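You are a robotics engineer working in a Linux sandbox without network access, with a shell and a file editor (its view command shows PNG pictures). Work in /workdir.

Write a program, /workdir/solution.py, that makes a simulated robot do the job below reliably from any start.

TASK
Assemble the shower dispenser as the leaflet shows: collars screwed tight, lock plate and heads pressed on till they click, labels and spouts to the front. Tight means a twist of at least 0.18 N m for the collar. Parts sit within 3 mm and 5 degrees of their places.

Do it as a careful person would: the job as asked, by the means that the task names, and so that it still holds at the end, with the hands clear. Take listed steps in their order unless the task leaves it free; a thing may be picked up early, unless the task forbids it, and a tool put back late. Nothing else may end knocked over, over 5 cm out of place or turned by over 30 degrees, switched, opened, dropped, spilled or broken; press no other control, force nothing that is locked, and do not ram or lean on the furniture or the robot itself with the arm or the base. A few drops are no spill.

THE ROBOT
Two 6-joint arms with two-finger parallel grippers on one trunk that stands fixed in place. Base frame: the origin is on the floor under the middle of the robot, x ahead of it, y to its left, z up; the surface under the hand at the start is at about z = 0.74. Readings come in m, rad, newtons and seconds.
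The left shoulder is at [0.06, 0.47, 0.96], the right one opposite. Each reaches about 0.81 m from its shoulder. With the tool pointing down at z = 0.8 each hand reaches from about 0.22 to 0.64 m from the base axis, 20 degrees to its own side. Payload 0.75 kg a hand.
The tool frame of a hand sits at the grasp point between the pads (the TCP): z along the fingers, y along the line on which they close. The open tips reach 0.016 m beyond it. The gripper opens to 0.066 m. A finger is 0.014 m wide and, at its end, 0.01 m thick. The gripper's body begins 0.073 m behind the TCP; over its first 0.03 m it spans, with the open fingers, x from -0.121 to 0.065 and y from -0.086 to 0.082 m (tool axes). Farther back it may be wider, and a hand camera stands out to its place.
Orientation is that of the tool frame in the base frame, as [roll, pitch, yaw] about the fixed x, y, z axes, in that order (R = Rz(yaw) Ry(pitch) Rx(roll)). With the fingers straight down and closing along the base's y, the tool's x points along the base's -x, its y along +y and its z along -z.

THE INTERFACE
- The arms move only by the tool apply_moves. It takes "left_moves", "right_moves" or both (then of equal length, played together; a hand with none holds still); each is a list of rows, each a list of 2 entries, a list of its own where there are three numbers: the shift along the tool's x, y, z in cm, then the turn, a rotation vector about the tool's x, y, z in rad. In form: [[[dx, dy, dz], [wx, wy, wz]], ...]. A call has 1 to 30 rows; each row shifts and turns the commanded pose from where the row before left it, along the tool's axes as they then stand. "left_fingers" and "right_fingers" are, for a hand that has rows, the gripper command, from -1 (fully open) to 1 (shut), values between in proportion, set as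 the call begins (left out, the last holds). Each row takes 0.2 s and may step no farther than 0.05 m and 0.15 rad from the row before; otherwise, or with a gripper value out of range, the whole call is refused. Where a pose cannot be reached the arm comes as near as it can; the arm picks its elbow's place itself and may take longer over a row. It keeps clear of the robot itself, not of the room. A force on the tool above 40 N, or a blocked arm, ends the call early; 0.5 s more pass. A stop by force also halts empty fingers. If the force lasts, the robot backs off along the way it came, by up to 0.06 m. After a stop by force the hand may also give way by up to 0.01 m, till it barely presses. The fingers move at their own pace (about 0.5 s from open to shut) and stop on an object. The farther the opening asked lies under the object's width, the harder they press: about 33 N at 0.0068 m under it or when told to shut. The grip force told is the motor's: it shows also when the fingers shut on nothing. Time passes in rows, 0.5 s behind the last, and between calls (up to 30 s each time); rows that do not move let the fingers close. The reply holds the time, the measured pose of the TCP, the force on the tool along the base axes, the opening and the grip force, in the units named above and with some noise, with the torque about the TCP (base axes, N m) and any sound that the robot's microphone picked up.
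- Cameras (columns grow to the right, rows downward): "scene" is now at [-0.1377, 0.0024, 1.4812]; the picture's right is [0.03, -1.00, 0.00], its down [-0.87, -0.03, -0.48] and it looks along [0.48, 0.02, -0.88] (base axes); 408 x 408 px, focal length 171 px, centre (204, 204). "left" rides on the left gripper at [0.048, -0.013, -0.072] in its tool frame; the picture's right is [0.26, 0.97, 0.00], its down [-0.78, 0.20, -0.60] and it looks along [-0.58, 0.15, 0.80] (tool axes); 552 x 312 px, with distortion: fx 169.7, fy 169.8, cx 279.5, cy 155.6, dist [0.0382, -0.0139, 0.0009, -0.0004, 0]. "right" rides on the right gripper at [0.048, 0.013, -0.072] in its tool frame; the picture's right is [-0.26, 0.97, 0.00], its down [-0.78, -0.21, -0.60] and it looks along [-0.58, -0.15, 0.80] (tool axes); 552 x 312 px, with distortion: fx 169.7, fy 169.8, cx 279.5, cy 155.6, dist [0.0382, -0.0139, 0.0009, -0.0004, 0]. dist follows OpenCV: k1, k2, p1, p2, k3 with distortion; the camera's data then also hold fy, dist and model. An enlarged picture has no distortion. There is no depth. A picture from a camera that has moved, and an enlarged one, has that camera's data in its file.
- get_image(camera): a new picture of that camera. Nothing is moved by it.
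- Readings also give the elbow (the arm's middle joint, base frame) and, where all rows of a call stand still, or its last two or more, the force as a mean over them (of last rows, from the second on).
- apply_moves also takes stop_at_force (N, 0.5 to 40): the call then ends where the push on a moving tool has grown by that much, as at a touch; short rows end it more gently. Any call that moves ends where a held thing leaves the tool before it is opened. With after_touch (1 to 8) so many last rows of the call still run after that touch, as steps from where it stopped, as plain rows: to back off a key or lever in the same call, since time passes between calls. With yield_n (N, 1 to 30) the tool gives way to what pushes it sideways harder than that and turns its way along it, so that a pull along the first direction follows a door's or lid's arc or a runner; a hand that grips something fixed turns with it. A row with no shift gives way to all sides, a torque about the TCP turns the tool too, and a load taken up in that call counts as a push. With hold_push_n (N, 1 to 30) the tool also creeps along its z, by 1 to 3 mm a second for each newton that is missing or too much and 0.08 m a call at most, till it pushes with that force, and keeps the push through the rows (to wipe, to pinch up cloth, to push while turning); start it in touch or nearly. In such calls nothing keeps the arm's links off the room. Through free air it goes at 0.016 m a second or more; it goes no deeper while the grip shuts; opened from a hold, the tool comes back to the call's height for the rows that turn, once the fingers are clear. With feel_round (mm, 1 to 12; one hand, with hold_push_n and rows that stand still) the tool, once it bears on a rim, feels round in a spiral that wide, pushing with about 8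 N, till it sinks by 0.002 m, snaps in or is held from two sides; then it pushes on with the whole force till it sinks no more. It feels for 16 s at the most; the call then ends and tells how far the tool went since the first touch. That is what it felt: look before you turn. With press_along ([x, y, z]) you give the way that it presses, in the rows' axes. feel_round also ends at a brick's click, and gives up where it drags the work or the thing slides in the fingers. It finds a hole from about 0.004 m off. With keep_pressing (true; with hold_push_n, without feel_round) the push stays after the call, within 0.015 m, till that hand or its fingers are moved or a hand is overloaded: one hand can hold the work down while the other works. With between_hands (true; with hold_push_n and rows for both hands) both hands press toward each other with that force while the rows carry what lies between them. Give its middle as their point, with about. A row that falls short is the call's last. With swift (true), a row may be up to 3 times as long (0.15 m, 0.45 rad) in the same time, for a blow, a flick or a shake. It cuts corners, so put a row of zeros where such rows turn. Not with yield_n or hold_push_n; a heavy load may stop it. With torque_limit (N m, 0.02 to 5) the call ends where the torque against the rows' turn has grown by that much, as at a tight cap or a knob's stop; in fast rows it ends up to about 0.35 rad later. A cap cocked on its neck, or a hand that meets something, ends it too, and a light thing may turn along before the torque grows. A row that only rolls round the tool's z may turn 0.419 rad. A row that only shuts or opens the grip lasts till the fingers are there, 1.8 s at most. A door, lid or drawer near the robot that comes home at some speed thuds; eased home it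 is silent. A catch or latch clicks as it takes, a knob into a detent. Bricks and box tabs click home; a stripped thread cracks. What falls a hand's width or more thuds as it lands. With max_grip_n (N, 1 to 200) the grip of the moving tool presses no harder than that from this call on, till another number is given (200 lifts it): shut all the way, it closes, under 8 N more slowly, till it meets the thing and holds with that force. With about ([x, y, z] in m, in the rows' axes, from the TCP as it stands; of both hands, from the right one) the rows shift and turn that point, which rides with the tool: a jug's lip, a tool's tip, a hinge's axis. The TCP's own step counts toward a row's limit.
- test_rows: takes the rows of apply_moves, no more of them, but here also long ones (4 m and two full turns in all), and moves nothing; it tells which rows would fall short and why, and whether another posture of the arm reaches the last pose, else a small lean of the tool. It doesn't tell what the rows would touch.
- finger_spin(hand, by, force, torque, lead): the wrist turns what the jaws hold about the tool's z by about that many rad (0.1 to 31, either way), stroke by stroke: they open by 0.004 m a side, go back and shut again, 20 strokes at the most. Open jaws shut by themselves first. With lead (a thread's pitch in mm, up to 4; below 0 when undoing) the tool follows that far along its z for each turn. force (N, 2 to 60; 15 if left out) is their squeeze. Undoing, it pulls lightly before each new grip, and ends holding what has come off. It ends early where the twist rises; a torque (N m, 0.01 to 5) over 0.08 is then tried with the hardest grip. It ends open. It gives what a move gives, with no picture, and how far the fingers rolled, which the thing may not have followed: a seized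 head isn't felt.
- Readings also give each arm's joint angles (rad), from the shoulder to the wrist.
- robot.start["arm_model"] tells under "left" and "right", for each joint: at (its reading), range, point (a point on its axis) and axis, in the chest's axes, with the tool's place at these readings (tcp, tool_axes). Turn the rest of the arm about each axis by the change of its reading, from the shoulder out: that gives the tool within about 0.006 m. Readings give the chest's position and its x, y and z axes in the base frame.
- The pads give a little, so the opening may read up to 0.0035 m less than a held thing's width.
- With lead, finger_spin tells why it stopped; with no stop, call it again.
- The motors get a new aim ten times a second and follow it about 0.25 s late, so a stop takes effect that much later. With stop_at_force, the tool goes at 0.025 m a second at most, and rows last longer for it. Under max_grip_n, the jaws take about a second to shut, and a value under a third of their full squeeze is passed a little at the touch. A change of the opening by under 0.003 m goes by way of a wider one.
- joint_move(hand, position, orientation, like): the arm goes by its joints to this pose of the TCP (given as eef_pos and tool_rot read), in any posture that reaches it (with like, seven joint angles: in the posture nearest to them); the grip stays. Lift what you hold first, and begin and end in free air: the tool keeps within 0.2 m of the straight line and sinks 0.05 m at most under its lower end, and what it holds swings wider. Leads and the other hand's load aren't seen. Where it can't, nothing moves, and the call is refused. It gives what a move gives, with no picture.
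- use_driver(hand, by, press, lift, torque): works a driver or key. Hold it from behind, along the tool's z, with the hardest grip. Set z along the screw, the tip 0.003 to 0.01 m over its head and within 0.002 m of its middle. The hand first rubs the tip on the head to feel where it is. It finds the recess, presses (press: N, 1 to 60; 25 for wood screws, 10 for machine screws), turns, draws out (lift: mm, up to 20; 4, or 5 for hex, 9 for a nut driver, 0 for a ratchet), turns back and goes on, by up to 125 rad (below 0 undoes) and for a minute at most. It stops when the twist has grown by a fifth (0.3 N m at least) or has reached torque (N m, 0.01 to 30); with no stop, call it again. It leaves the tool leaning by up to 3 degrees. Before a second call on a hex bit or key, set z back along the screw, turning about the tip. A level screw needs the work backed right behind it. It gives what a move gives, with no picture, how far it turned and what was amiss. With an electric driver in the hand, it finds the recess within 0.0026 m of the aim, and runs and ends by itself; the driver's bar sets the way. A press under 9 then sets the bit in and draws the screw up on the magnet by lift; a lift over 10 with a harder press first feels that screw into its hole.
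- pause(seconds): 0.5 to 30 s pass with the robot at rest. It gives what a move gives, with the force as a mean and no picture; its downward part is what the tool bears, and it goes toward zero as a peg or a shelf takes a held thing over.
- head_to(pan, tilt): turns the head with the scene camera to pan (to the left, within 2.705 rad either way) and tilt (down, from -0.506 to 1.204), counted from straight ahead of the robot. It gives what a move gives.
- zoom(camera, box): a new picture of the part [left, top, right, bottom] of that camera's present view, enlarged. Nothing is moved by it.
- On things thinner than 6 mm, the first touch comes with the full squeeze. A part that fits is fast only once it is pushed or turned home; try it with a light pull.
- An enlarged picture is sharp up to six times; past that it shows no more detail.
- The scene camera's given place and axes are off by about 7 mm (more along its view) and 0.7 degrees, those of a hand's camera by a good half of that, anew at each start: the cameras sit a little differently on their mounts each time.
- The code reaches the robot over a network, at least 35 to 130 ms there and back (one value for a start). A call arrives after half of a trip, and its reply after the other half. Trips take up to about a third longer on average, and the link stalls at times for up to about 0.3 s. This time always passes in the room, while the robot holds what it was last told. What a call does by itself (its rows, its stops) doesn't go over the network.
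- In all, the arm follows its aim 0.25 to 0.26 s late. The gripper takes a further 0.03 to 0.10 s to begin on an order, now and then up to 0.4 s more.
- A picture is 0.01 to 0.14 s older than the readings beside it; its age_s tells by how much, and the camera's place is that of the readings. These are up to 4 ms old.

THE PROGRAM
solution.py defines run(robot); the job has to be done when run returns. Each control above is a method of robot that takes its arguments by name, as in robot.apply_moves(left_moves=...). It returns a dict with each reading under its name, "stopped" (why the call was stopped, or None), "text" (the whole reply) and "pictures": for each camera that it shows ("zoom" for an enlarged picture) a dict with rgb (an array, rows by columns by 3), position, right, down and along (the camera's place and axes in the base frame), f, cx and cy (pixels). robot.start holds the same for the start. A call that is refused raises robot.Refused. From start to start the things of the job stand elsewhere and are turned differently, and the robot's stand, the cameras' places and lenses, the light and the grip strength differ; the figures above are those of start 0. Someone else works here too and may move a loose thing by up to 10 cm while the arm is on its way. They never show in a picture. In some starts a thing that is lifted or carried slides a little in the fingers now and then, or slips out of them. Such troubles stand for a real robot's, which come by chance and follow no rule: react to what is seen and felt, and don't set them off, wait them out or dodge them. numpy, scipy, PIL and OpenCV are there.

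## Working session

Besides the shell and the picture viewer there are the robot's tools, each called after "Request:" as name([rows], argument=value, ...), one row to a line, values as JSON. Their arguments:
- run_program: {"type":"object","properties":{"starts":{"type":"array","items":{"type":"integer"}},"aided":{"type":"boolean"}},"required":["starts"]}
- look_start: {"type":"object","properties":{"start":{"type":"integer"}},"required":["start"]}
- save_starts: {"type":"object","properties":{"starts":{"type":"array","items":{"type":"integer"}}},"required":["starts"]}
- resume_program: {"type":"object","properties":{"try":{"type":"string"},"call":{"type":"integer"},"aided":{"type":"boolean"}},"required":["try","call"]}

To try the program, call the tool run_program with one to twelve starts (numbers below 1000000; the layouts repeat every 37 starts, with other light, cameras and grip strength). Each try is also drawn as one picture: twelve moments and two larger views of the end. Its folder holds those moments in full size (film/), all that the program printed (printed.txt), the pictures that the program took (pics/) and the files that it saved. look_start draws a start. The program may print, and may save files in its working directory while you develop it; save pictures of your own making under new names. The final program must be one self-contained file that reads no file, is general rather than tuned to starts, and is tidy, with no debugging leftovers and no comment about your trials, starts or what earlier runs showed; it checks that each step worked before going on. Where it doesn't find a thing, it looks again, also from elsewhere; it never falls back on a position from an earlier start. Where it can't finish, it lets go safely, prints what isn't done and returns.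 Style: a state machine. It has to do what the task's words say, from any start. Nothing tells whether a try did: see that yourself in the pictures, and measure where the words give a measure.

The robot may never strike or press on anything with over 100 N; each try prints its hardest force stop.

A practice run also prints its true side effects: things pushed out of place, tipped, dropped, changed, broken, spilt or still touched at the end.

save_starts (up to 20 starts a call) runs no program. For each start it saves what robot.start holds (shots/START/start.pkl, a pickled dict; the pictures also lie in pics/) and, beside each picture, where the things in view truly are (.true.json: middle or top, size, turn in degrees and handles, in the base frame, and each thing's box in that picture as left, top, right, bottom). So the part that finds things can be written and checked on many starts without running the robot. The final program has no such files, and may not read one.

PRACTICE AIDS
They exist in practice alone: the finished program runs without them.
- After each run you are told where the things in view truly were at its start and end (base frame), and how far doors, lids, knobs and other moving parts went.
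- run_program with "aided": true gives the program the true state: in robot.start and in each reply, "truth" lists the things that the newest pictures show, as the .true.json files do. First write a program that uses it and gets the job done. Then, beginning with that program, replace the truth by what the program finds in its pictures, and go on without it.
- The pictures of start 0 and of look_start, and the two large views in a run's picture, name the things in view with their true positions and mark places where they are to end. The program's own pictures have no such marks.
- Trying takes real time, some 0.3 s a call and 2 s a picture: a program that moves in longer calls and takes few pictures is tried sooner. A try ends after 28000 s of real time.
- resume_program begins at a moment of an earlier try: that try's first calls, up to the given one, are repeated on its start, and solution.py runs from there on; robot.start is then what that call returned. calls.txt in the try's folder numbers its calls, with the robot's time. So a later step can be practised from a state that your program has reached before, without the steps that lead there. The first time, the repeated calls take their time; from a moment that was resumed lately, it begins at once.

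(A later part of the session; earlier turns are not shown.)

```bash
cd /workdir && cat src/f_things.py src/g_world.py
```

```text
# ---------------------------------------------------------------- the loose parts, and how to find one in pictures


def ramp(value, low, high):
    return np.clip((value - low) / (high - low), 0, 1)


def tint(view, colour):
    """How much each pixel has one of the parts' colours, judged against the colour of the board's mat."""
    if colour not in view.maps:
        r, g, b = np.moveaxis(np.log(view.smooth + 6) - np.log(view.mat + 6).astype(np.float32), 2, 0)
        pale = ramp(np.hypot(r - g - 0.15, b - g + 0.1), 0.4, 0.25)
        view.maps[colour] = {
            'green': lambda: ramp(2 * g - r - b, 0.25, 0.6) * ramp(g - r, 0.05, 0.2),
            'blue': lambda: ramp(b - r, 0.4, 0.65) * ramp(b - g, 0.1, 0.25),
            'orange': lambda: ramp(r - b, 0.9, 1.25) * ramp(r, -0.3, 0.1) * ramp(r - g, 0.95, 0.8),
            'white': lambda: ramp(r + g + b, 0.3, 1.2) * pale,
            'black': lambda: ramp(r + g + b, -0.3, -1.3) * pale}[colour]().astype(np.float32)
    return view.maps[colour]


def tinted_edges(view, colour, blur):
    if (colour, blur) not in view.maps:
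        own = cv2.GaussianBlur(grain(tint(view, colour), 0.12), (0, 0), blur) * max(1.0, blur / 1.5)
        view.maps[colour, blur] = 0.6 * view.edges(blur) + 0.4 * own
    return view.maps[colour, blur]


def ground(P):
    """The height of the board or the table under each point."""
    (x0, y0, x1, y1), x, y = BOARD * MM, P[..., 0], P[..., 1]
    return np.where((x > x0) & (x < x1) & (y > y0) & (y < y1), 0, TABLE_Z * MM)


def around(radius, heights, count=6, phase=0.0):
    angles = phase + np.arange(count) * 2 * np.pi / count
    return np.array([(radius * np.cos(a), radius * np.sin(a), z) for z in heights for a in angles]) * MM


class Kind:
    """A kind of part. Its core is a few points that show its colour; rests are the ways it can lie (turns about
    its x and y in degrees), stands those in which it can be set down; homes are the holders it may be in; it
    looks the same after a turn by its period."""

    def __init__(self, name, shape, core, rests, stands, period, homes=()):
        self.name, self.shape, self.core, self.period = name, shape, core, period
        self.rests, self.stands = (frame(turn(np.array([(a, b, 0) for a, b in turns]) * DEG)) for turns in (rests, stands))
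        self.homes = [shift(*vec(*place) * MM) for place in homes]
        corners = shape.corners()
        self.hull = corners[ConvexHull(corners).vertices]
        self.skin = np.vstack([self.hull[::len(self.hull) // 16 + 1], shape.table[::len(shape.table) // 40, :3]])
        self.bounds = np.array([corners.min(0), corners.max(0)])
        self.middle = self.bounds.mean(0)
        self.radius = length(corners - self.middle).max()

    def grounded(self, poses):
        P = carry(poses, self.hull)
        return shift(z=(ground(P) - P[..., 2]).max(-1)) @ poses

    def centre(self, poses):
        return poses[..., :3, :3] @ self.middle + poses[..., :3, 3]

    def turned(self, poses, rotvecs):
        """Poses turned about the part's middle."""
        return nudged(poses @ shift(*self.middle), np.concatenate([0 * rotvecs, rotvecs], -1)) @ shift(*-self.middle)


BOTTLE = Kind('bottle', bottle_shape(), np.vstack([around(28, (7, 85), 4, np.pi / 4), around(9, (99,), 3)]),
              [(0, 0)] * 3 + [(90, 0)] * 3 + [(a, b) for a in (15, 35, 50, 65, 78) for b in (-15, 0, 15)],
              [(0, 0), (90, 0), (-90, 0), (0, 90), (0, -90)], np.pi / 2)
PUMP = Kind('pump', pump_shape(), np.vstack([around(7, (1,), 4), around(0, (-20, -8, 10, 16, 26), 1)]),
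            [(96, 0), (83, 0), (60, 0), (40, 0)], [(96, 0)], 0, [(RACK_X, y, RACK_TOP) for y in RACK_YS])
COLLAR = Kind('collar', collar_shape(), around(12, (14,), 8),
              [(0, 0)] * 3 + [(180, 0), (90, 0), (25, 0)], [(0, 0), (90, 0)], 0)
PLATE = Kind('plate', plate_shape(), np.array([(x, y, 4) for x in (-15, 15) for y in (-110, -90, -32, 32, 90, 110)]) * MM,
             [(0, 0), (0, 0), (4, 0), (9, 0), (0, 18)], [(0, 0)], np.pi, [PLATE_REST])
HEAD = Kind('head', head_shape(), np.vstack([around(8, (16,), 5), np.array([(x, 0, 17) for x in (-18, -26, -34)]) * MM]),
            [(0, 0), (0, 0), (0, -21), (0, -21), (20, -10), (-20, -10), (0, 30), (60, 0), (-60, 0), (100, 0), (-100, 0),
             (180, 0)], [(0, -10)], 2 * np.pi, [(PEG_X, y, PEG_TOP) for y in PEG_YS])


class Thing(Body):
    def __init__(self, kind, colour):
        super().__init__(kind.shape)
        self.kind, self.colour = kind, colour
        self.name = colour + ' ' + kind.name if kind is BOTTLE else kind.name
        self.found = self.sure = self.seated = False
        self.doubt = spread(20, 20, 20, 20, 20, 20)
        self.credit = 0.0
        self.faces = np.zeros(4)
        self.mishaps = {}

    @property
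    def centre(self):
        return self.kind.centre(self.pose)


class Clues:
    """What one view tells of a part within some distance of a point: how far off the known bodies are at each
    pixel, where the part's colour stands out, and the rays through those pixels that no known body accounts for."""

    def __init__(self, view, thing, blockers, near, within):
        self.view, self.thing = view, thing
        self.eye = view.camera.pose[:3, 3]
        v, u = np.mgrid[1:view.rgb.shape[0]:3, 1:view.rgb.shape[1]:3]
        rays = view.rays(np.c_[u.ravel(), v.ravel()])
        far = ranges(blockers, self.eye, rays).reshape(u.shape).astype(np.float32)
        self.far = cv2.erode(far, np.ones((3, 3))) + 8 * MM
        way = (self.eye[2] - 10 * MM) / np.maximum(-rays[:, 2], 0.05)
        close = length((self.eye + rays * way[:, None] - near)[:, :2]) < within
        colour = tint(view, thing.colour)[v, u]
        size = thing.kind.radius * view.f[0] / length(self.eye - near) / 3
        self.colour = np.clip(1.4 * (colour - 0.9 * cv2.GaussianBlur(colour, (0, 0), min(size, 30))), 0, 1)
        self.rays = rays[close & (self.far.ravel() > way) & (self.colour.ravel() > 0.35)]
        self.some = RANDOM.permutation(self.rays)[:30].astype(np.float32)

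    def shown(self, Q):
        uv = self.view.pixels(Q)
        return uv, self.view.holds(uv) & (length(Q) < sample(self.far, (uv - 1) / 3))

    def guesses(self, count):
        """Resting poses that put some point of the part's core on one of the rays."""
        kind = self.thing.kind
        rays = RANDOM.choice(self.rays, count)
        rest = spin(Z, RANDOM.uniform(-np.pi, np.pi, count)) @ RANDOM.choice(kind.rests, count)
        anchor = (rest[:, :3, :3] @ RANDOM.choice(kind.core, count)[..., None])[..., 0]
        height = anchor[:, 2] - (rest[:, 2, :3] @ kind.hull.T).min(1)
        spots = np.zeros((count, 3))
        for _ in range(2):
            spots = self.eye + rays * ((height + ground(spots) - self.eye[2]) / np.minimum(rays[:, 2], -0.05))[:, None]
        return kind.grounded(frame(p=spots - anchor) @ rest)

    def colouring(self, local):
        """How far the part has its colour at each pose (in the camera's axes); a bottle also has to cover the rays."""
        kind = self.thing.kind
        uv, shown = self.shown(carry(local, kind.core.astype(np.float32)))
        merit = 0.35 * dot(sample(self.colour, (uv - 1) / 3), shown) / (shown.sum(1) + 1.5)
        if kind is BOTTLE:
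            rays = np.moveaxis(self.some @ self.view.camera.pose[:3, :3] @ local[:, :3, :3], 2, 0) + 1e-9
            low, high = ((bound - inv(local)[:, :3, 3]).T[..., None] / rays for bound in kind.bounds)
            merit += 0.4 * np.sum(np.minimum(low, high).max(0) < np.maximum(low, high).min(0), 1) / (len(self.some) + 1)
        return merit

    def edging(self, local, blur):
        """How well the picture's edges run along the part's at each pose."""
        shape, view = self.thing.shape, self.view
        P, T, facing = shape.outline(inv(local)[:, :3, 3], np.linspace(0, len(shape.table) - 1, 90).astype(int))
        uv, shown = self.shown(carry(local, P))
        ways = doubled(view.pixels(carry(local, P + 0.5 * MM * T)) - uv)
        pixels = blur * view.f[0] / np.median(length(local[:, :3, 3]))
        edges = tinted_edges(view, self.thing.colour, float(np.clip(round(2 * pixels) / 2, 1, 6)))
        shown &= facing
        return dot(dot(sample(edges, uv), ways), shown) / (0.7 * shown.sum(1) + 0.3 * facing.sum(1) + 3)


def likeness(clues, poses, blur=None):
    """A quick measure of how well each of many poses fits the pictures: by colour, and with a blur (m) by edges."""
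    total, weights = np.zeros((2, len(poses)))
    for clue in clues:
        local = (inv(clue.view.camera.pose) @ poses).astype(np.float32)
        middle = clue.thing.kind.centre(local)
        weight = clue.view.holds(clue.view.pixels(middle), 10) * clue.view.f[0] / length(middle)
        some = np.flatnonzero(weight)
        if len(some):
            total[some] += weight[some] * (clue.colouring(local[some]) + (clue.edging(local[some], blur) if blur else 0))
        weights += weight
    return total / (weights + 0.05 * weights.max() + 1e-9)


def refine(thing, views, blockers, covariance, search=False):
    """Fits a part to the pictures from its present pose, and tells how well they bear it out (0 to 1)."""
    start, blockers = thing.local, blockers + [thing]
    if search:
        seek(views, [thing], blockers, thing, covariance)
    thing.doubt = fit(views, [thing], blockers, {thing: (start, covariance)})[thing]
    return credit(thing, views, blockers)


def credit(thing, views, blockers):
    others = [body for body in blockers if body is not thing]
    share, count = support(views, [thing], others + [thing])
    whole = sum(trace.count for trace in trace_all(views, [thing], [thing]))
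    core = carry(thing.pose, thing.kind.core)
    colour = np.concatenate([sample(tint(view, thing.colour), view.project(core[view.sees(core, others)])) for view in views])
    return share * (0.7 + 0.3 * ramp(colour.sum() / (len(colour) + 0.5), 0.1, 0.6)) * min(1, 2.2 * count / (whole + 20)) ** 0.5


def intrudes(kind, poses, bodies):
    """Whether a part at each pose would reach into one of the bodies."""
    points = carry(poses, np.vstack([kind.core, kind.middle]))
    inside = np.zeros(len(poses), bool)
    for body in bodies:
        inside |= body.shape.outside(carry(inv(body.pose), points)).min(1) < -1.0 * MM
    return inside


def hunt(thing, views, blockers, near, within):
    """Seeks a part lying loose within some distance of a point. Gives some poses, each with its credit."""
    kind = thing.kind
    clues = [Clues(view, thing, blockers, near, within) for view in views]
    most = max(len(clue.rays) for clue in clues)
    if most < 2:
        return []
    clues = [clue for clue in clues if len(clue.rays) > 0.1 * most]
    poses = np.concatenate([clue.guesses(int(5000 * len(clue.rays) / most)) for clue in clues])
    poses = poses[np.argsort(-likeness(clues, poses) - 0.12 * RANDOM.random(len(poses)))[:2000]]

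    def vary(poses):
        steps = RANDOM.standard_normal((len(poses), 6)) * size
        steps[:, 3:] *= 1.2 / kind.radius
        steps[:, 3:5] *= RANDOM.random((len(poses), 1)) < 0.4
        return kind.grounded(frame(p=steps[:, :3]) @ kind.turned(poses, steps[:, 3:]))

    for size, keep in ((5, 80), (3.5, 50), (2.5, 30), (1.8, 20), (1.2, 14), (0.8, 10)):
        size *= np.sqrt(kind.radius / 0.06) * MM
        poses = poses[~intrudes(kind, poses, blockers)]
        if not len(poses):
            return []
        poses = climb(lambda trials: likeness(clues, trials, 0.6 * size), poses, vary, keep, 20)
    results, tried, before = [], [], (thing.local, thing.doubt)
    for pose in poses[np.argsort(-likeness(clues, poses, 0.6 * size))]:
        if len(tried) < 4 and not any(apart(kind, pose, other) < 2 * MM for other in tried):
            tried.append(pose)
            thing.local = pose
            merit = refine(thing, showing(views, thing.centre), blockers, spread(4, 4, 1, 3, 3, 6))
            results.append((merit * (1 - 0.6 * intrudes(kind, thing.local[None], blockers)[0]), thing.local))
    thing.local, thing.doubt = before
    return results


def showing(views, point):
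    return [view for view in views if view.holds(view.project(point), -20)] or views[:1]


def aligned(kind, pose, like):
    """Of the poses in which a part looks the same, the one nearest to another."""
    R = pose[:3, :3].T @ like[:3, :3]
    angle = np.arctan2(R[1, 0] - R[0, 1], R[0, 0] + R[1, 1])
    return pose @ spin(Z, angle - wrap(angle, kind.period) if kind.period else angle)


def apart(kind, A, B):
    """How far a part's farthest corner lies between two poses."""
    return length(carry(aligned(kind, A, B), kind.hull) - carry(B, kind.hull)).max()


def on_holder(thing, views, blockers, home):
    """The credit and the pose of a part if it is in a holder, turned as fits best."""
    before, views = (thing.local, thing.doubt), showing(views, home[:3, 3])
    if thing.kind is HEAD:
        poses = home @ spin(Z, np.arange(0, 360, 5) * DEG)
        clues = [Clues(view, thing, blockers, home[:3, 3], 0.1) for view in views]
        home = poses[likeness(clues, poses, 1.2 * MM).argmax()]
    thing.local = home
    result = refine(thing, views, blockers, spread(1, 1, 0.5, 1, 1, 3), search=True), thing.local
    thing.local, thing.doubt = before
    return result
# ---------------------------------------------------------------- what is known of the table, kept up by looking

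GOOD, FAIR = 0.55, 0.42
MAT_POINTS = np.array([(x, y, 0) for x in range(-70, 211, 14) for y in range(-370, 371, 14)]) * MM
LABEL_POINTS = np.array([(-25, y, z) for y in (-12, -4, 4, 12) for z in (42, 51, 64, 73)]) * MM
PLAIN_POINTS = np.array([(-25, y, z) for y in (-12, -4, 4, 12) for z in (12, 19, 26, 86)]) * MM


class Trouble(Exception):
    """A step did not work out."""


class World:
    def __init__(self, robot):
        self.robot = robot
        self.arms = [Arm(robot, 'left'), Arm(robot, 'right')]
        self.scene_camera = Body()
        self.board, self.bracket = Body(board_shape()), Body(bracket_shape())
        self.bracket.doubt = spread(0.5, 0.5, 0.01, 0.01, 0.01, 0.2)
        self.shelf, self.leaflet = Body(shelf_shape()), Body(leaflet_shape())
        self.things = ([Thing(BOTTLE, colour) for colour in POCKETS] + [Thing(PLATE, 'black')]
                       + [Thing(kind, colour) for kind, colour in ((PUMP, 'white'), (COLLAR, 'white'), (HEAD, 'black'))
                          for _ in POCKETS])
        self.mats = {}

    def bodies(self, but=None):
        return [self.board, self.bracket, self.shelf, self.leaflet] + [t for t in self.things if t.found and t is not but]

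    def picture(self, name, camera, whole=None, points=None):
        """A camera's whole picture, or the part of it around some points, enlarged."""
        if whole is None:
            return View(self.robot.get_image(camera=name)['pictures'][name], camera)
        uv = np.clip(whole.project(points), 0, whole.size)
        size = whole.size * np.clip(((uv.max(0) - uv.min(0)) / whole.size).max(), 1 / 6, 0.6)
        corner = np.clip((uv.max(0) + uv.min(0) - size) / 2, 0, whole.size - size)
        box = [int(v) for v in np.round(np.r_[corner, corner + size])]
        return View(self.robot.zoom(camera=name, box=box)['pictures']['zoom'], camera)

    def weigh_light(self, name, views, blockers):
        points = MAT_POINTS[views[0].sees(MAT_POINTS, blockers)]
        if len(points) > 25:
            self.mats[name] = np.median(sample(views[0].smooth, views[0].project(points)), 0)
        for view in views:
            view.mat = self.mats.get(name, self.mats['scene'])

    # ------------------------------------------------------------ through the scene camera

    def find_board(self):
        """Sets the board's frame: where the scene camera and the arms stand in it."""
        fixed, camera = [self.board, self.bracket], self.scene_camera
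        whole = self.picture('scene', camera)
        camera.local = whole.told
        view = self.picture('scene', camera, whole, np.array([(0.15, -0.5, 0.75), (0.15, 0.55, 0.75), (0.8, 0, 0.75)]))
        x, y = np.mgrid[0.15:0.6:0.006, -0.25:0.3:0.006].reshape(2, -1)
        _, board = max((scan(view, [body.shape for body in fixed], shift(x, y, 0.75) @ spin(Z, yaw * DEG), 2.0)
                        for yaw in (0, -4, 4, -8, 8)), key=lambda result: result[0])
        camera.local = inv(board) @ whole.told
        seek([view], fixed, fixed, camera, spread(8, 8, 8, 0.7, 0.7, 1.2))
        fit([view], fixed, fixed, {camera: (camera.local, spread(10, 10, 10, 1, 1, 1))})
        base = frame(p=camera.local[:3, 3]) @ spin(Z, heading(camera.local @ inv(whole.told))) @ frame(p=-whole.told[:3, 3])
        self.shelf.local = base
        self.leaflet.local = shift(0.42, 0, TABLE_Z * MM)
        for arm in self.arms:
            arm.mount = base @ arm.shoulder
            arm.locate(arm.told)
        fit([view], [self.shelf], [], {self.shelf: (base, spread(8, 1, 1, 0.1, 0.1, 0.7))}, (5, 5, 4, 2, 1))
        return support([view], fixed, fixed + [self.shelf])[0] > 0.5

    def find_leaflet(self):
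        view, = self.scene_views([(280, -380, 520, 380, 280)])
        x, y = np.mgrid[0.3:0.56:0.005, -0.3:0.3:0.005].reshape(2, -1)
        _, pose = max((scan(view, [self.leaflet.shape], shift(x, y, TABLE_Z * MM) @ spin(Z, yaw * DEG), 2.0)
                       for yaw in range(-24, 25, 3)), key=lambda result: result[0])
        self.leaflet.local = pose
        fit([view], [self.leaflet], [], {self.leaflet: (pose, spread(4, 4, 0.2, 0.05, 0.05, 2))})

    def scene_views(self, patches):
        """The whole picture and an enlarged one for each patch (x0, y0, x1, y1, height in mm)."""
        camera = self.scene_camera
        whole = self.picture('scene', camera)
        views = [self.picture('scene', camera, whole, MM * np.array([(x, y, z) for x in (x0, x1) for y in (y0, y1) for z in (0, top)]))
                 for x0, y0, x1, y1, top in patches]
        fit(views, [self.board, self.bracket], self.bodies(), {camera: (camera.local, spread(3, 3, 3, 0.3, 0.3, 0.3))})
        self.weigh_light('scene', [whole] + views, self.bodies())
        return views

    def survey(self):
        """Finds everything that is not yet in its place."""
        views = self.scene_views([(x0, y0, x0 + 240, y0 + 290, 70) for x0 in (-110, 120) for y0 in (-420, -140, 140)])
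        loose = [t for t in self.things if not t.seated and t.parent is None]
        for thing in loose:
            if thing.found and credit(thing, views, self.bodies()) < 0.7 * min(thing.credit, GOOD):
                thing.found = thing.sure = False
        for thing in loose:
            if not thing.found:
                self.find(thing, views, vec(0.15, 0, 0), 0.65)
                thing.sure = thing.credit > 0.7 and lean(thing.pose) < 3 * DEG
        self.read_labels(views)

    # ------------------------------------------------------------ through either camera

    def find(self, thing, views, near, within, rival=None):
        """Seeks a part afresh, on its holders and lying loose. A rival pose has to be beaten."""
        blockers = self.bodies(but=thing) + [f for arm in self.arms if views[0].camera is arm.camera for f in arm.fingers]
        results = [rival] if rival else []
        for home in thing.kind.homes:
            if length(home[:3, 3] - near) < within + 0.1 and not any(
                    t.kind is thing.kind and length(t.pose[:3, 3] - home[:3, 3]) < 10 * MM for t in self.things if t in blockers):
                merit, pose = on_holder(thing, views, blockers, home)
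                results.append((merit + 0.05 * (merit > FAIR), pose))
        if not results or max(merit for merit, _ in results) < 0.7 or rival:
            results += hunt(thing, views, blockers, near, within)
        thing.credit, pose = max(results, key=lambda result: result[0], default=(0, thing.local))
        pose = aligned(thing.kind, pose, thing.local)
        if apart(thing.kind, pose, thing.local) > 8 * MM:
            thing.faces[:] = 0
        thing.found, thing.local = thing.credit > 0.25, pose
        thing.doubt = spread(2, 2, 2, 2, 2, 2)

    def read_labels(self, views, more=()):
        """Counts for each side of each bottle what speaks for the label being on it."""
        blockers = self.bodies() + list(more)
        for bottle, view, k in product([t for t in self.things if t.kind is BOTTLE and t.found and t.sure], views, range(4)):
            face = bottle.pose @ spin(Z, k * np.pi / 2)
            sight = view.camera.pose[:3, 3] - carry(face, LABEL_POINTS.mean(0))
            facing = unit(sight) @ -face[:3, 0]
            if facing < 0.22 or facing * view.f[0] / length(sight) < 200:
                continue
            label, plain = (view.project(P[view.sees(P, blockers)]) for P in (carry(face, LABEL_POINTS), carry(face, PLAIN_POINTS)))
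            if len(label) >= 5:
                colour = sample(tint(view, bottle.colour), label)
                if np.median(colour) > 0.6:
                    bottle.faces[k] -= 1
                elif colour.max() < 0.05 and np.sum(sample(tint(view, bottle.colour), plain) > 0.7) > max(2, 0.7 * len(plain)):
                    bottle.faces[k] += 1

    # ------------------------------------------------------------ through a hand's camera

    def calibrate(self, arm):
        """Finds how the camera sits on the hand, from where it sees the open fingers."""
        whole = self.picture(arm.side, arm.camera)
        arm.camera.local = nominal = inv(arm.told) @ whole.told
        points = carry(arm.tool.pose, np.array([(0, -48, 5), (0, 48, 5)]) * MM)
        views = [whole, self.picture(arm.side, arm.camera, whole, points)]
        fingers = [Body(finger.shape, finger.local, arm.tool) for finger in arm.fingers]
        covariance = spread(4, 4, 4, 0.25, 0.25, 0.25)
        seek(views[:1], fingers, fingers, arm.camera, covariance)
        seek(views[1:], fingers, fingers, arm.camera, covariance / 25)
        fit(views, fingers, fingers, {arm.camera: (nominal, covariance)})
        arm.calibrated = support(views[1:], fingers, fingers)[0] > 0.7
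        return arm.calibrated

    def look(self, arm, focus=(), points=None):
        """Takes a whole and an enlarged picture, and fits the tool's pose and the parts in focus to them.
        Gives the views, or None where the picture does not fit the board."""
        whole = self.picture(arm.side, arm.camera)
        arm.read_camera(whole.told)
        tool, blockers = arm.tool, self.bodies() + arm.fingers
        expected, doubt = tool.local, arm.drift.doubt(arm.q) + spread(0.7, 0.7, 0.7, 0.3, 0.3, 0.3)
        marks = [self.board, self.bracket] + [t for t in self.things if t.found and t.sure and t.parent is None]
        for wider in (1, 6):
            tool.local = expected
            seek([whole], marks, blockers, tool, wider * doubt)
            share, count = support([whole], [self.board, self.bracket], blockers)
            if share > 0.4:
                break
        if points is None and focus:
            points = carry(focus[0].pose, focus[0].kind.hull)
        views = [whole]
        if points is not None:
            views.append(self.picture(arm.side, arm.camera, whole, np.vstack([points + 9 * MM * way for way in np.vstack([np.eye(3), -np.eye(3)])])))
        self.weigh_light(arm.side, views, blockers)
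        priors = {t: (t.local, t.doubt + spread(0.3, 0.3, 0.3, 0.3, 0.3, 0.3)) for t in marks[2:]}
        for thing in focus:
            priors[thing] = thing.local, (spread(1.5, 0.7, 1.5, 1, 2.5, 1) if thing.parent is tool
                                          else thing.doubt + spread(1, 1, 1, 1, 1, 1))
            seek(views[-1:], [thing], blockers, thing, priors[thing][1])
        priors[self.bracket] = self.bracket.local, self.bracket.doubt + spread(0.3, 0.3, 0.01, 0.01, 0.01, 0.15)
        priors[tool] = expected, 4 * doubt
        bodies = marks + [t for t in focus if t not in marks]
        doubts = fit(views, bodies, blockers, priors)
        share, count = support([whole], [self.board, self.bracket], blockers)
        if share < 0.4 and count > 40:
            for body, (pose, _) in priors.items():
                body.local = pose
            return None
        for thing in priors:
            if thing is not tool:
                thing.doubt = doubts[thing]
        seen = tool.local
        arm.drift.learn(arm.q, offset(forward(arm.q)[0], inv(arm.mount) @ seen), doubts[tool])
        arm.locate(arm.told)
        for thing in focus:
            if thing.parent is None:
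                thing.local = tool.local @ inv(seen) @ thing.local
            thing.credit = credit(thing, views[-1:], blockers)
        self.read_labels(views[-1:], arm.fingers)
        return views
```

```bash
cd /workdir && cat src/h_plan.py src/i_skills.py
```

```text
# ---------------------------------------------------------------- where there is room for a hand, and ways to get there


def hand_points():
    """Points on the gripper's skin (mm), each with the way it moves as the fingers open."""
    rows = []
    for z, side in product((16, 9, 1, -9, -21, -34, -53, -73), (-1, 1)):
        half, thick = (np.interp(z, (-75, -34, 16), sizes) for sizes in ((30, 16.7, 6.5), (50, 22, 8)))
        rows += [(x, side * y, z, side) for x, y in ((-half, 1), (half, 1), (-half, thick), (0, thick), (half, thick))]
    bulk = [*product((-38, -13, 13, 38), np.linspace(-86, 86, 9), (-73,)),
            *product((-38, 38), np.linspace(-86, 86, 5), (-100, -125)), *product((0,), (-86, 86), (-100, -125)),
            *product((45, 65), (-30, 0, 30), (-65, -90)), *product((-62, -83, -104, -125), (-22, 22), (-92,)),
            *product((-125,), (-22, 22), (-120, -148, -175)), *(around(45, (-150, -185, -220, -245), 8) / MM)]
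    table = np.array(rows + [(*point, 0) for point in bulk])
    return table[:, :3] * MM, table[:, 3]


HAND_POINTS, HAND_SIDES = hand_points()
NEVER = 1e3


def tightness(gaps, least, ample):
    """Nothing where the smallest gap is ample (mm), 1 where it is the least allowed, and beyond that NEVER."""
    lack = (ample - gaps.min(-1) / MM) / (ample - least)
    return np.where(lack > 1, NEVER, np.maximum(lack, 0) ** 2)


class Room:
    """The solids that stand in the way."""

    def __init__(self, bodies):
        self.solids = []
        for body in bodies:
            pose, pad = body.pose, 0 if getattr(body, 'sure', True) else 5 * MM
            for solid in body.shape.solids:
                corners, normals = carry(pose, solid.corners), solid.planes[:, :3] @ pose[:3, :3].T
                if corners[:, 2].max() > 1 * MM:
                    planes = np.c_[normals, solid.planes[:, 3] - normals @ pose[:3, 3] - pad].astype(np.float32)
                    self.solids.append((corners.min(0), corners.max(0), planes))

    def gaps(self, P, most=35 * MM, dip=0.0):
        """How far each point is from the solids and from the ground, which counts as lower by the dip."""
        flat = np.ascontiguousarray(P.reshape(-1, 3).T, np.float32)
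        gaps = np.minimum(flat[2] - ground(flat.T) + dip, most)
        for low, high, planes in self.solids:
            near = np.flatnonzero((flat[1] > low[1] - most) & (flat[1] < high[1] + most) & (flat[2] < high[2] + most))
            near = near[np.abs(flat[0, near] - (low[0] + high[0]) / 2) < (high[0] - low[0]) / 2 + most]
            gaps[near] = np.minimum(gaps[near], (planes[:, :3] @ flat[:, near] + planes[:, 3:]).max(0))
        return gaps.reshape(P.shape[:-1])

    def hand_gaps(self, arm, tools, q, widths):
        """The gaps at the fingers, and at the rest of the hand and the forearm."""
        finger = HAND_SIDES != 0
        local = HAND_POINTS[finger] + np.multiply.outer(np.multiply.outer(widths, HAND_SIDES[finger] / 2), Y)
        elbow, wrist = np.moveaxis(carry(arm.mount, forward(q)[1][:, 2:4]), 1, 0)
        forearm = elbow[:, None] + np.linspace(0, 1, 7)[:, None] * (wrist - elbow)[:, None]
        return (self.gaps(carry(tools, local), dip=8 * MM),
                np.c_[self.gaps(carry(tools, HAND_POINTS[~finger])), self.gaps(forearm, 80 * MM) - 45 * MM])

    def strain(self, arm, tools, widths):
        """What speaks against each of many poses of the tool: its reach, its tilt and how close things are."""
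        shape, tools = tools.shape[:-2], tools.reshape(-1, 4, 4)
        widths = np.broadcast_to(widths, shape).ravel()
        costs, tilt = np.full(len(tools), NEVER), np.pi - lean(tools)
        hopeful = np.flatnonzero((tilt < 100 * DEG) & (backward(inv(arm.mount) @ tools)[1] > -0.2))
        for chunk in np.array_split(hopeful, len(hopeful) // 3000 + 1):
            q, play = arm.posture(tools[chunk], 1)
            chunk, q, play = chunk[play > 0.1], q[play > 0.1], play[play > 0.1]
            fingers, bulk = self.hand_gaps(arm, tools[chunk], q, widths[chunk])
            costs[chunk] = (np.maximum((0.5 - play) / 0.35, 0) ** 2 + (tilt[chunk] / (55 * DEG)) ** 2
                            + 1.5 * tightness(fingers, 1.5, 9) + 1.5 * tightness(bulk, 6, 28))
        return costs.reshape(shape)

    def route(self, arm, goal, load=None):
        """Postures that lead to a goal posture over all that is in the way, or None."""
        def raised(q, height, pull):
            pose = arm.pose(q)
            inward = unit((arm.mount[:3, 3] - pose[:3, 3]) * (1, 1, 0))
            q, play = arm.posture(frame(p=max(height - pose[2, 3], 0) * Z + pull * inward) @ pose, 1)
            return q if play > 0.02 else None

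        def gaps_along(path):
            tools = arm.pose(path)
            parts = list(self.hand_gaps(arm, tools, path, np.full(len(path), arm.width)))
            if load is not None:
                parts.append(self.gaps(carry(tools @ load.local, load.kind.skin)))
            return np.min([part.min(1) for part in parts], 0)

        best, least = None, NEVER
        ends = gaps_along(np.array([arm.q, goal]))
        for height, pull in product((0, 0.12, 0.16, 0.2, 0.24, 0.29, 0.35, 0.42), (0, 0.04, 0.1)):
            vias = [raised(q, height, pull) for q in (arm.q, goal)]
            if any(via is None for via in vias):
                continue
            knots, path = [arm.q, *vias, goal], []
            for a, b in zip(knots, knots[1:]):
                n = int(np.abs(b - a) @ vec(0.6, 0.6, 0.45, 0.2, 0.25, 0.12) / 0.015) + 1
                path.append(a + (b - a) * np.arange(1, n + 1)[:, None] / n)
            path = np.vstack(path)
            gaps, place = gaps_along(path), arm.pose(path)[:, :3, 3]
            aside = [length(place[:, :2] - place[k, :2]) + 0.1 * np.abs(place[:, 2] - place[k, 2]) for k in (0, -1)]
            aside[0] += 0.1 * np.abs(path - arm.q)[:, 3:].max(1)
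            aside[1] += 0.1 * np.abs(path - goal)[:, 3:].max(1)
            wanted = np.minimum(np.minimum(ends[0] + 0.5 * aside[0], ends[1] + 0.5 * aside[1]), 30 * MM)
            cost = 0.02 * len(path) + 2 * pull + 400 * max(0, (wanted - gaps).max())
            if gaps.min() > min(*ends, 8 * MM) - 2 * MM and cost < least:
                best, least = path, cost
        return best


# ---------------------------------------------------------------- grasps, and moves from grasp to release


class Grasps:
    """The ways to hold a kind of part. Each family gives the pinched point (mm), the width there, the turns about
    the part's z and about the closing line (degrees), how far beyond the TCP the point lies, and a cost."""

    def __init__(self, twins, back, *families):
        self.twins = spin(Z, np.arange(twins) * 2 * np.pi / twins)
        self.back = back * MM
        poses, rows = [], []
        for point, width, yaws, tilts, depth, cost in families:
            for yaw, tilt in product(yaws, tilts):
                poses.append(shift(*vec(*point) * MM) @ spin(Z, yaw * DEG) @ frame(DOWN) @ spin(Y, tilt * DEG) @ shift(z=-depth * MM))
                rows.append((width * MM, cost))
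        self.poses, (self.widths, self.costs) = np.array(poses), np.array(rows).T
        self.openings = np.minimum(self.widths + 17 * MM, OPEN)


def fan(most, step):
    return np.arange(-most, most + 1, step)


QUARTERS = (0, 90, 180, 270)
BOTTLE.grasps = Grasps(1, 65, ((0, 0, 70), 50, QUARTERS, fan(90, 10), 0, 0), ((0, 0, 48), 50, QUARTERS, fan(110, 10), 3, 0.5),
                       ((0, 0, 102), 23.8, range(0, 360, 30), fan(30, 15), 7, 1.2))
PUMP.grasps = Grasps(24, 45, ((0, 0, 13), 12, (0,), fan(90, 10), 8, 0))
COLLAR.grasps = Grasps(24, 45, ((0, 0, 11), 32, (0,), (0,), 8, 0), ((0, 0, 11), 32, (0,), fan(90, 10), 8, 0.4))
PLATE.grasps = Grasps(2, 45, ((0, 0, 2.5), 46, (90,), fan(30, 10), 8, 0))
HEAD.grasps = Grasps(1, 45, ((0, 0, 15), 24.6, (0, 180), fan(70, 10), 7, 0),
                     ((0, 0, 15), 24.6, (-40, -20, 20, 40, 140, 160, 200, 220), fan(40, 10), 7, 0.3))


def holding(room, arm, kind, poses, rise):
    """For each pose of a part and each grasp: the cost of coming to it or leaving it, open-handed along the
    fingers and laden straight from above, and the turn of the part that makes it least."""
    grasps = kind.grasps
    tools = poses[:, None, None] @ grasps.twins[:, None] @ grasps.poses
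    costs = room.strain(arm, tools, grasps.openings)
    for others, widths in ((tools @ shift(z=-grasps.back / 2), grasps.openings), (tools @ shift(z=-grasps.back), grasps.openings),
                           (shift(z=rise) @ tools, grasps.widths)):
        live = costs < NEVER
        costs[live] = np.maximum(costs[live], room.strain(arm, others[live], np.broadcast_to(widths, live.shape)[live]))
        turned = backward(inv(arm.mount) @ others[live])[0] - backward(inv(arm.mount) @ tools[live])[0]
        costs[live] += NEVER * (np.abs(turned).max(-1, initial=0) > 1.0)
    return costs.min(1), costs.argmin(1)


class Seat:
    """A place for a part, at a point (mm) of another body. Its way in is straight down, with a halt to look and
    aim at each of the stations: a height over the seat, and the height on the part that has to be centred there."""

    def __init__(self, on, point, stations, turn=np.eye(4), final=True):
        self.on, self.point, self.turn, self.final = on, vec(*point) * MM, turn, final
        self.stations = np.array(stations) * MM
        self.hover = self.stations[0, 0]
        self.part = None

    @property
    def pose(self):
        return frame(p=carry(self.on.pose, self.point)) @ self.turn


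class Move:
    """One part taken by one arm with one grasp to its seat, or to a spot where it is taken afresh."""

    def __init__(self, cost, arm, thing, seat, grasp, taken, placed):
        grasps = thing.kind.grasps
        self.cost, self.arm, self.thing, self.seat = cost, arm, thing, seat
        self.grasp, self.turn = grasps.twins[taken] @ grasps.poses[grasp], grasps.twins[placed] @ inv(grasps.twins[taken])
        self.width, self.opening = grasps.widths[grasp], grasps.openings[grasp]

    def taking(self, short=0.0):
        return self.thing.pose @ self.grasp @ shift(z=-short)

    def placing(self, height=0.0):
        return shift(z=height) @ self.seat.pose @ self.turn @ inv(self.thing.local)


def rise_from(thing):
    """How far a part has to be lifted straight up to come free."""
    held = any(length(thing.pose[:3, 3] - home[:3, 3]) < 10 * MM for home in thing.kind.homes)
    return 100 * MM if thing.kind is PUMP and held else 30 * MM


def direct_move(world, thing, seats):
    """The cheapest single move of a part to one of the seats."""
    room, kind, moves = Room(world.bodies(but=thing)), thing.kind, []
    for arm in world.arms:
        (taking,), (twins,) = holding(room, arm, kind, thing.pose[None], rise_from(thing))
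        placing, turns = holding(room, arm, kind, np.array([seat.pose for seat in seats]), seats[0].hover)
        costs = taking + placing + kind.grasps.costs + thing.mishaps.get(arm, 0)
        s, g = np.unravel_index(costs.argmin(), costs.shape)
        moves.append(Move(costs[s, g], arm, thing, seats[s], g, twins[g], turns[s, g]))
    return min(moves, key=lambda move: move.cost)


def free_spots(room, kind, count=7):
    """Places on the board, well apart, with the most room around them."""
    spots = np.array([(x, y, 0) for x in range(-30, 171, 10) for y in range(-330, 331, 10)]) * MM
    space = room.gaps(spots[:, None] + np.outer((5, 30, 60, 90), Z) * MM, 120 * MM, 1.0).min(1)
    chosen = []
    while len(chosen) < count and space.max() > min(kind.radius, 40 * MM) + 5 * MM:
        chosen.append(spots[space.argmax()])
        space[length(spots - chosen[-1]) < 55 * MM] = 0
    return np.array(chosen).reshape(-1, 3)


def staged_move(world, thing, seats):
    """The first of the cheapest two or three moves that take a part to a seat by way of free spots."""
    room, kind, grasps = Room(world.bodies(but=thing)), thing.kind, thing.kind.grasps
    stages = frame(p=free_spots(room, kind))[:, None, None] @ spin(Z, np.arange(0, 360, 20) * DEG)[:, None] @ kind.stands
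    stages = kind.grounded(stages.reshape(-1, 4, 4))
    stages = stages[room.gaps(carry(stages, kind.skin), dip=1.0).min(1, initial=1) > 12 * MM]
    if not len(stages):
        return None
    goals = np.array([seat.pose for seat in seats])
    staying, turns = (np.array(part) for part in zip(*[holding(room, arm, kind, stages, 30 * MM) for arm in world.arms]))
    taking, twins = (np.array(part) for part in zip(*[holding(room, arm, kind, thing.pose[None], rise_from(thing))
                                                      for arm in world.arms]))
    onward = np.array([holding(room, arm, kind, goals, seats[0].hover)[0].min(0, keepdims=True) for arm in world.arms])
    for _ in range(2):
        left = (staying + onward + grasps.costs).min((0, 2))[:, None] + 2.0
        onward = np.minimum(onward, (staying + left).min(1, keepdims=True))
    costs = taking + grasps.costs + staying + left + np.reshape([thing.mishaps.get(arm, 0) for arm in world.arms], (2, 1, 1))
    a, s, g = np.unravel_index(costs.argmin(), costs.shape)
    spot = Seat(world.board, (0, 0, 0), [(25, 0)], stages[s], final=False)
    return Move(costs[a, s, g], world.arms[a], thing, spot, g, twins[a, 0, g], turns[a, s, g])


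def viewpoint(world, arms, points, facing=None, shun=()):
    """An arm and a pose of its tool from which its camera sees the points well (and, if given, from a side)."""
    room, middle, options = Room(world.bodies()), points.mean(0), []
    blockers = [body for body in world.bodies() if body.shape.outside(carry(inv(body.pose), middle)) > 3 * MM]
    for arm in arms:
        n = 1500
        turns = spin(Z, RANDOM.uniform(-np.pi, np.pi, n)) @ frame(turn(RANDOM.normal(0, (0.1, 0.25, 0), (n, 3))) @ DOWN)
        tools = frame(p=middle) @ turns @ shift(RANDOM.uniform(0.03, 0.14, n), 0, -RANDOM.uniform(0.08, 0.2, n))
        eyes = (tools @ arm.camera.local)[:, :3, 3]
        sight = eyes - middle
        costs = room.strain(arm, tools, OPEN) + 4 * length(sight) + 0.1 * np.abs(arm.posture(tools, 1)[0] - arm.q).sum(1)
        if facing is not None:
            costs += np.where(unit(sight) @ facing < 0.3, NEVER, 4 * np.maximum(0.65 - unit(sight) @ facing, 0))
        for eye in shun:
            costs += 3 * np.exp(-(length(eyes - eye) / 0.08) ** 2)
        for k in np.argsort(costs)[:25]:
            if costs[k] < NEVER:
                hidden = np.mean(ranges(blockers, eyes[k], unit(points - eyes[k])) < length(points - eyes[k]))
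                fingers = room.hand_gaps(arm, tools[k][None], arm.posture(tools[k][None])[0], vec(OPEN))[0]
                options.append((costs[k] + 6 * hidden + tightness(fingers[0], 12, 30), arm, tools[k]))
    cost, arm, tool = min(options, key=lambda option: option[0], default=(NEVER, None, None))
    return (arm, tool) if cost < 8 else (None, None)
# ---------------------------------------------------------------- what the hands do


def load_of(world, arm):
    return next((thing for thing in world.things if thing.parent is arm.tool), None)


def parking(arm):
    return backward(frame(turn(arm.sign * 20 * DEG * Z) @ DOWN, (0.14, arm.sign * 0.11, 0.16)))[0]


def travel(world, arm, q, width=None):
    """Takes the tool, and what it holds, over all that is in the way to a posture."""
    load = load_of(world, arm)
    path = Room(world.bodies(but=load)).route(arm, q, load)
    if path is None:
        raise Trouble('no free way for the %s hand' % arm.side)
    if not arm.follow(path[(len(path) - 1) % 2::2], width):
        raise Trouble('the %s arm was stopped on its way' % arm.side)


def park(world, arms):
    for arm in arms:
        if np.abs(arm.q - parking(arm)).max() > 0.1:
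            travel(world, arm, parking(arm))


def bring(world, arm, goal, width=None):
    """Travels to a pose of the tool with the other arm out of the way. An arm that has not yet been seen
    against the board goes by way of a look at the bracket."""
    park(world, [other for other in world.arms if other is not arm])
    if not len(arm.drift.postures):
        get_bearings(world, arm)
    q, play = arm.posture(goal)
    if play < 0:
        raise Trouble('out of reach of the %s hand' % arm.side)
    travel(world, arm, q, width)


def get_bearings(world, arm):
    for tilt, yaw, x, y, z in ((0, 50, 0.07, 0.12, 0.23), (0, 20, 0.12, 0.2, 0.25), (-15, 70, 0.03, 0.16, 0.22)):
        goal = frame(turn(-arm.sign * yaw * DEG * Z) @ DOWN, (x, arm.sign * y, z)) @ spin(Y, tilt * DEG)
        while arm.posture(goal)[1] < 0.3:
            goal = frame(p=0.01 * unit((arm.mount[:3, 3] - goal[:3, 3]) * (1, 1, 0))) @ goal
        travel(world, arm, arm.posture(goal)[0], OPEN)
        if (arm.calibrated or world.calibrate(arm)) and world.look(arm):
            return
    raise Trouble('the %s camera does not make out the board' % arm.side)


def examine(world, arm, thing):
    """Looks at a loose part; where it is not as expected, seeks it close by. Tells whether it has stayed put."""
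    before = thing.pose
    views = world.look(arm, [thing])
    if views is None:
        raise Trouble('the %s camera does not make out the board' % arm.side)
    if thing.credit < GOOD:
        world.find(thing, views, thing.kind.centre(before), 0.13, (thing.credit, thing.local))
        if thing.found and apart(thing.kind, thing.pose, before) > 4 * MM:
            world.look(arm, [thing])
    thing.found = thing.sure = thing.credit > FAIR
    return thing.found and apart(thing.kind, thing.pose, before) < 8 * MM


def take(world, move):
    """Goes to a part, grips it and lifts it free. Tells whether the part was still where the move expected it."""
    arm, thing = move.arm, move.thing
    back, rise = thing.kind.grasps.back, rise_from(thing)
    bring(world, arm, move.taking(back), move.opening)
    if not examine(world, arm, thing):
        return False
    arm.settle(move.taking(back), across=2 * MM, height=5 * MM, angle=1.5 * DEG)
    arm.glide(move.taking(14 * MM))
    if not examine(world, arm, thing):
        arm.glide(arm.pose() @ shift(z=14 * MM - back))
        return False
    arm.settle(move.taking(14 * MM), height=4 * MM)
    arm.glide(move.taking())
    arm.settle(move.taking(), across=1.2 * MM, tries=4)
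    arm.call([STILL] * 4, 0.0, max_grip_n=200)
    if abs(arm.width - move.width + 1.5 * MM) > 4 * MM:
        arm.grip(move.opening)
        arm.glide(arm.pose() @ shift(z=-back))
        raise Trouble('the %s did not come into the fingers' % thing.name)
    thing.attach(arm.tool)
    thing.local[1, 3] = inv(move.grasp)[1, 3]
    arm.glide(shift(z=rise) @ arm.pose())
    return True


def aim(world, move, height, level):
    """Holds the part at a height over its seat, looking and correcting till the given level of it is centred."""
    arm, thing, seat = move.arm, move.thing, move.seat
    for _ in range(4):
        entry = carry(thing.pose, (0, 0, level))
        points = np.vstack([entry + around(thing.kind.bounds[1, 0] / MM, (0,), 4), seat.pose[:3, 3] + (level + height - 8 * MM) * Z])
        if world.look(arm, [thing] + [seat.on] * isinstance(seat.on, Thing), points) is None:
            raise Trouble('the %s camera does not make out the board' % arm.side)
        point = carry(thing.local, (0, 0, level))
        away, askew = arm.miss(move.placing(height), point)
        if length(away[:2]) < 0.7 * MM and length(askew) < 1 * DEG:
            return
        arm.settle(move.placing(height), point, across=0.5 * MM, height=2 * MM, angle=0.6 * DEG)


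def deliver(world, move):
    arm, thing, seat = move.arm, move.thing, move.seat
    bring(world, arm, move.placing(seat.hover))
    for height, level in seat.stations:
        arm.glide(move.placing(height))
        aim(world, move, height, level)


def let_go(world, move):
    arm, thing = move.arm, move.thing
    thing.attach(None)
    arm.call([STILL] * 3, move.opening)
    arm.glide(arm.pose() @ shift(z=-thing.kind.grasps.back))
```

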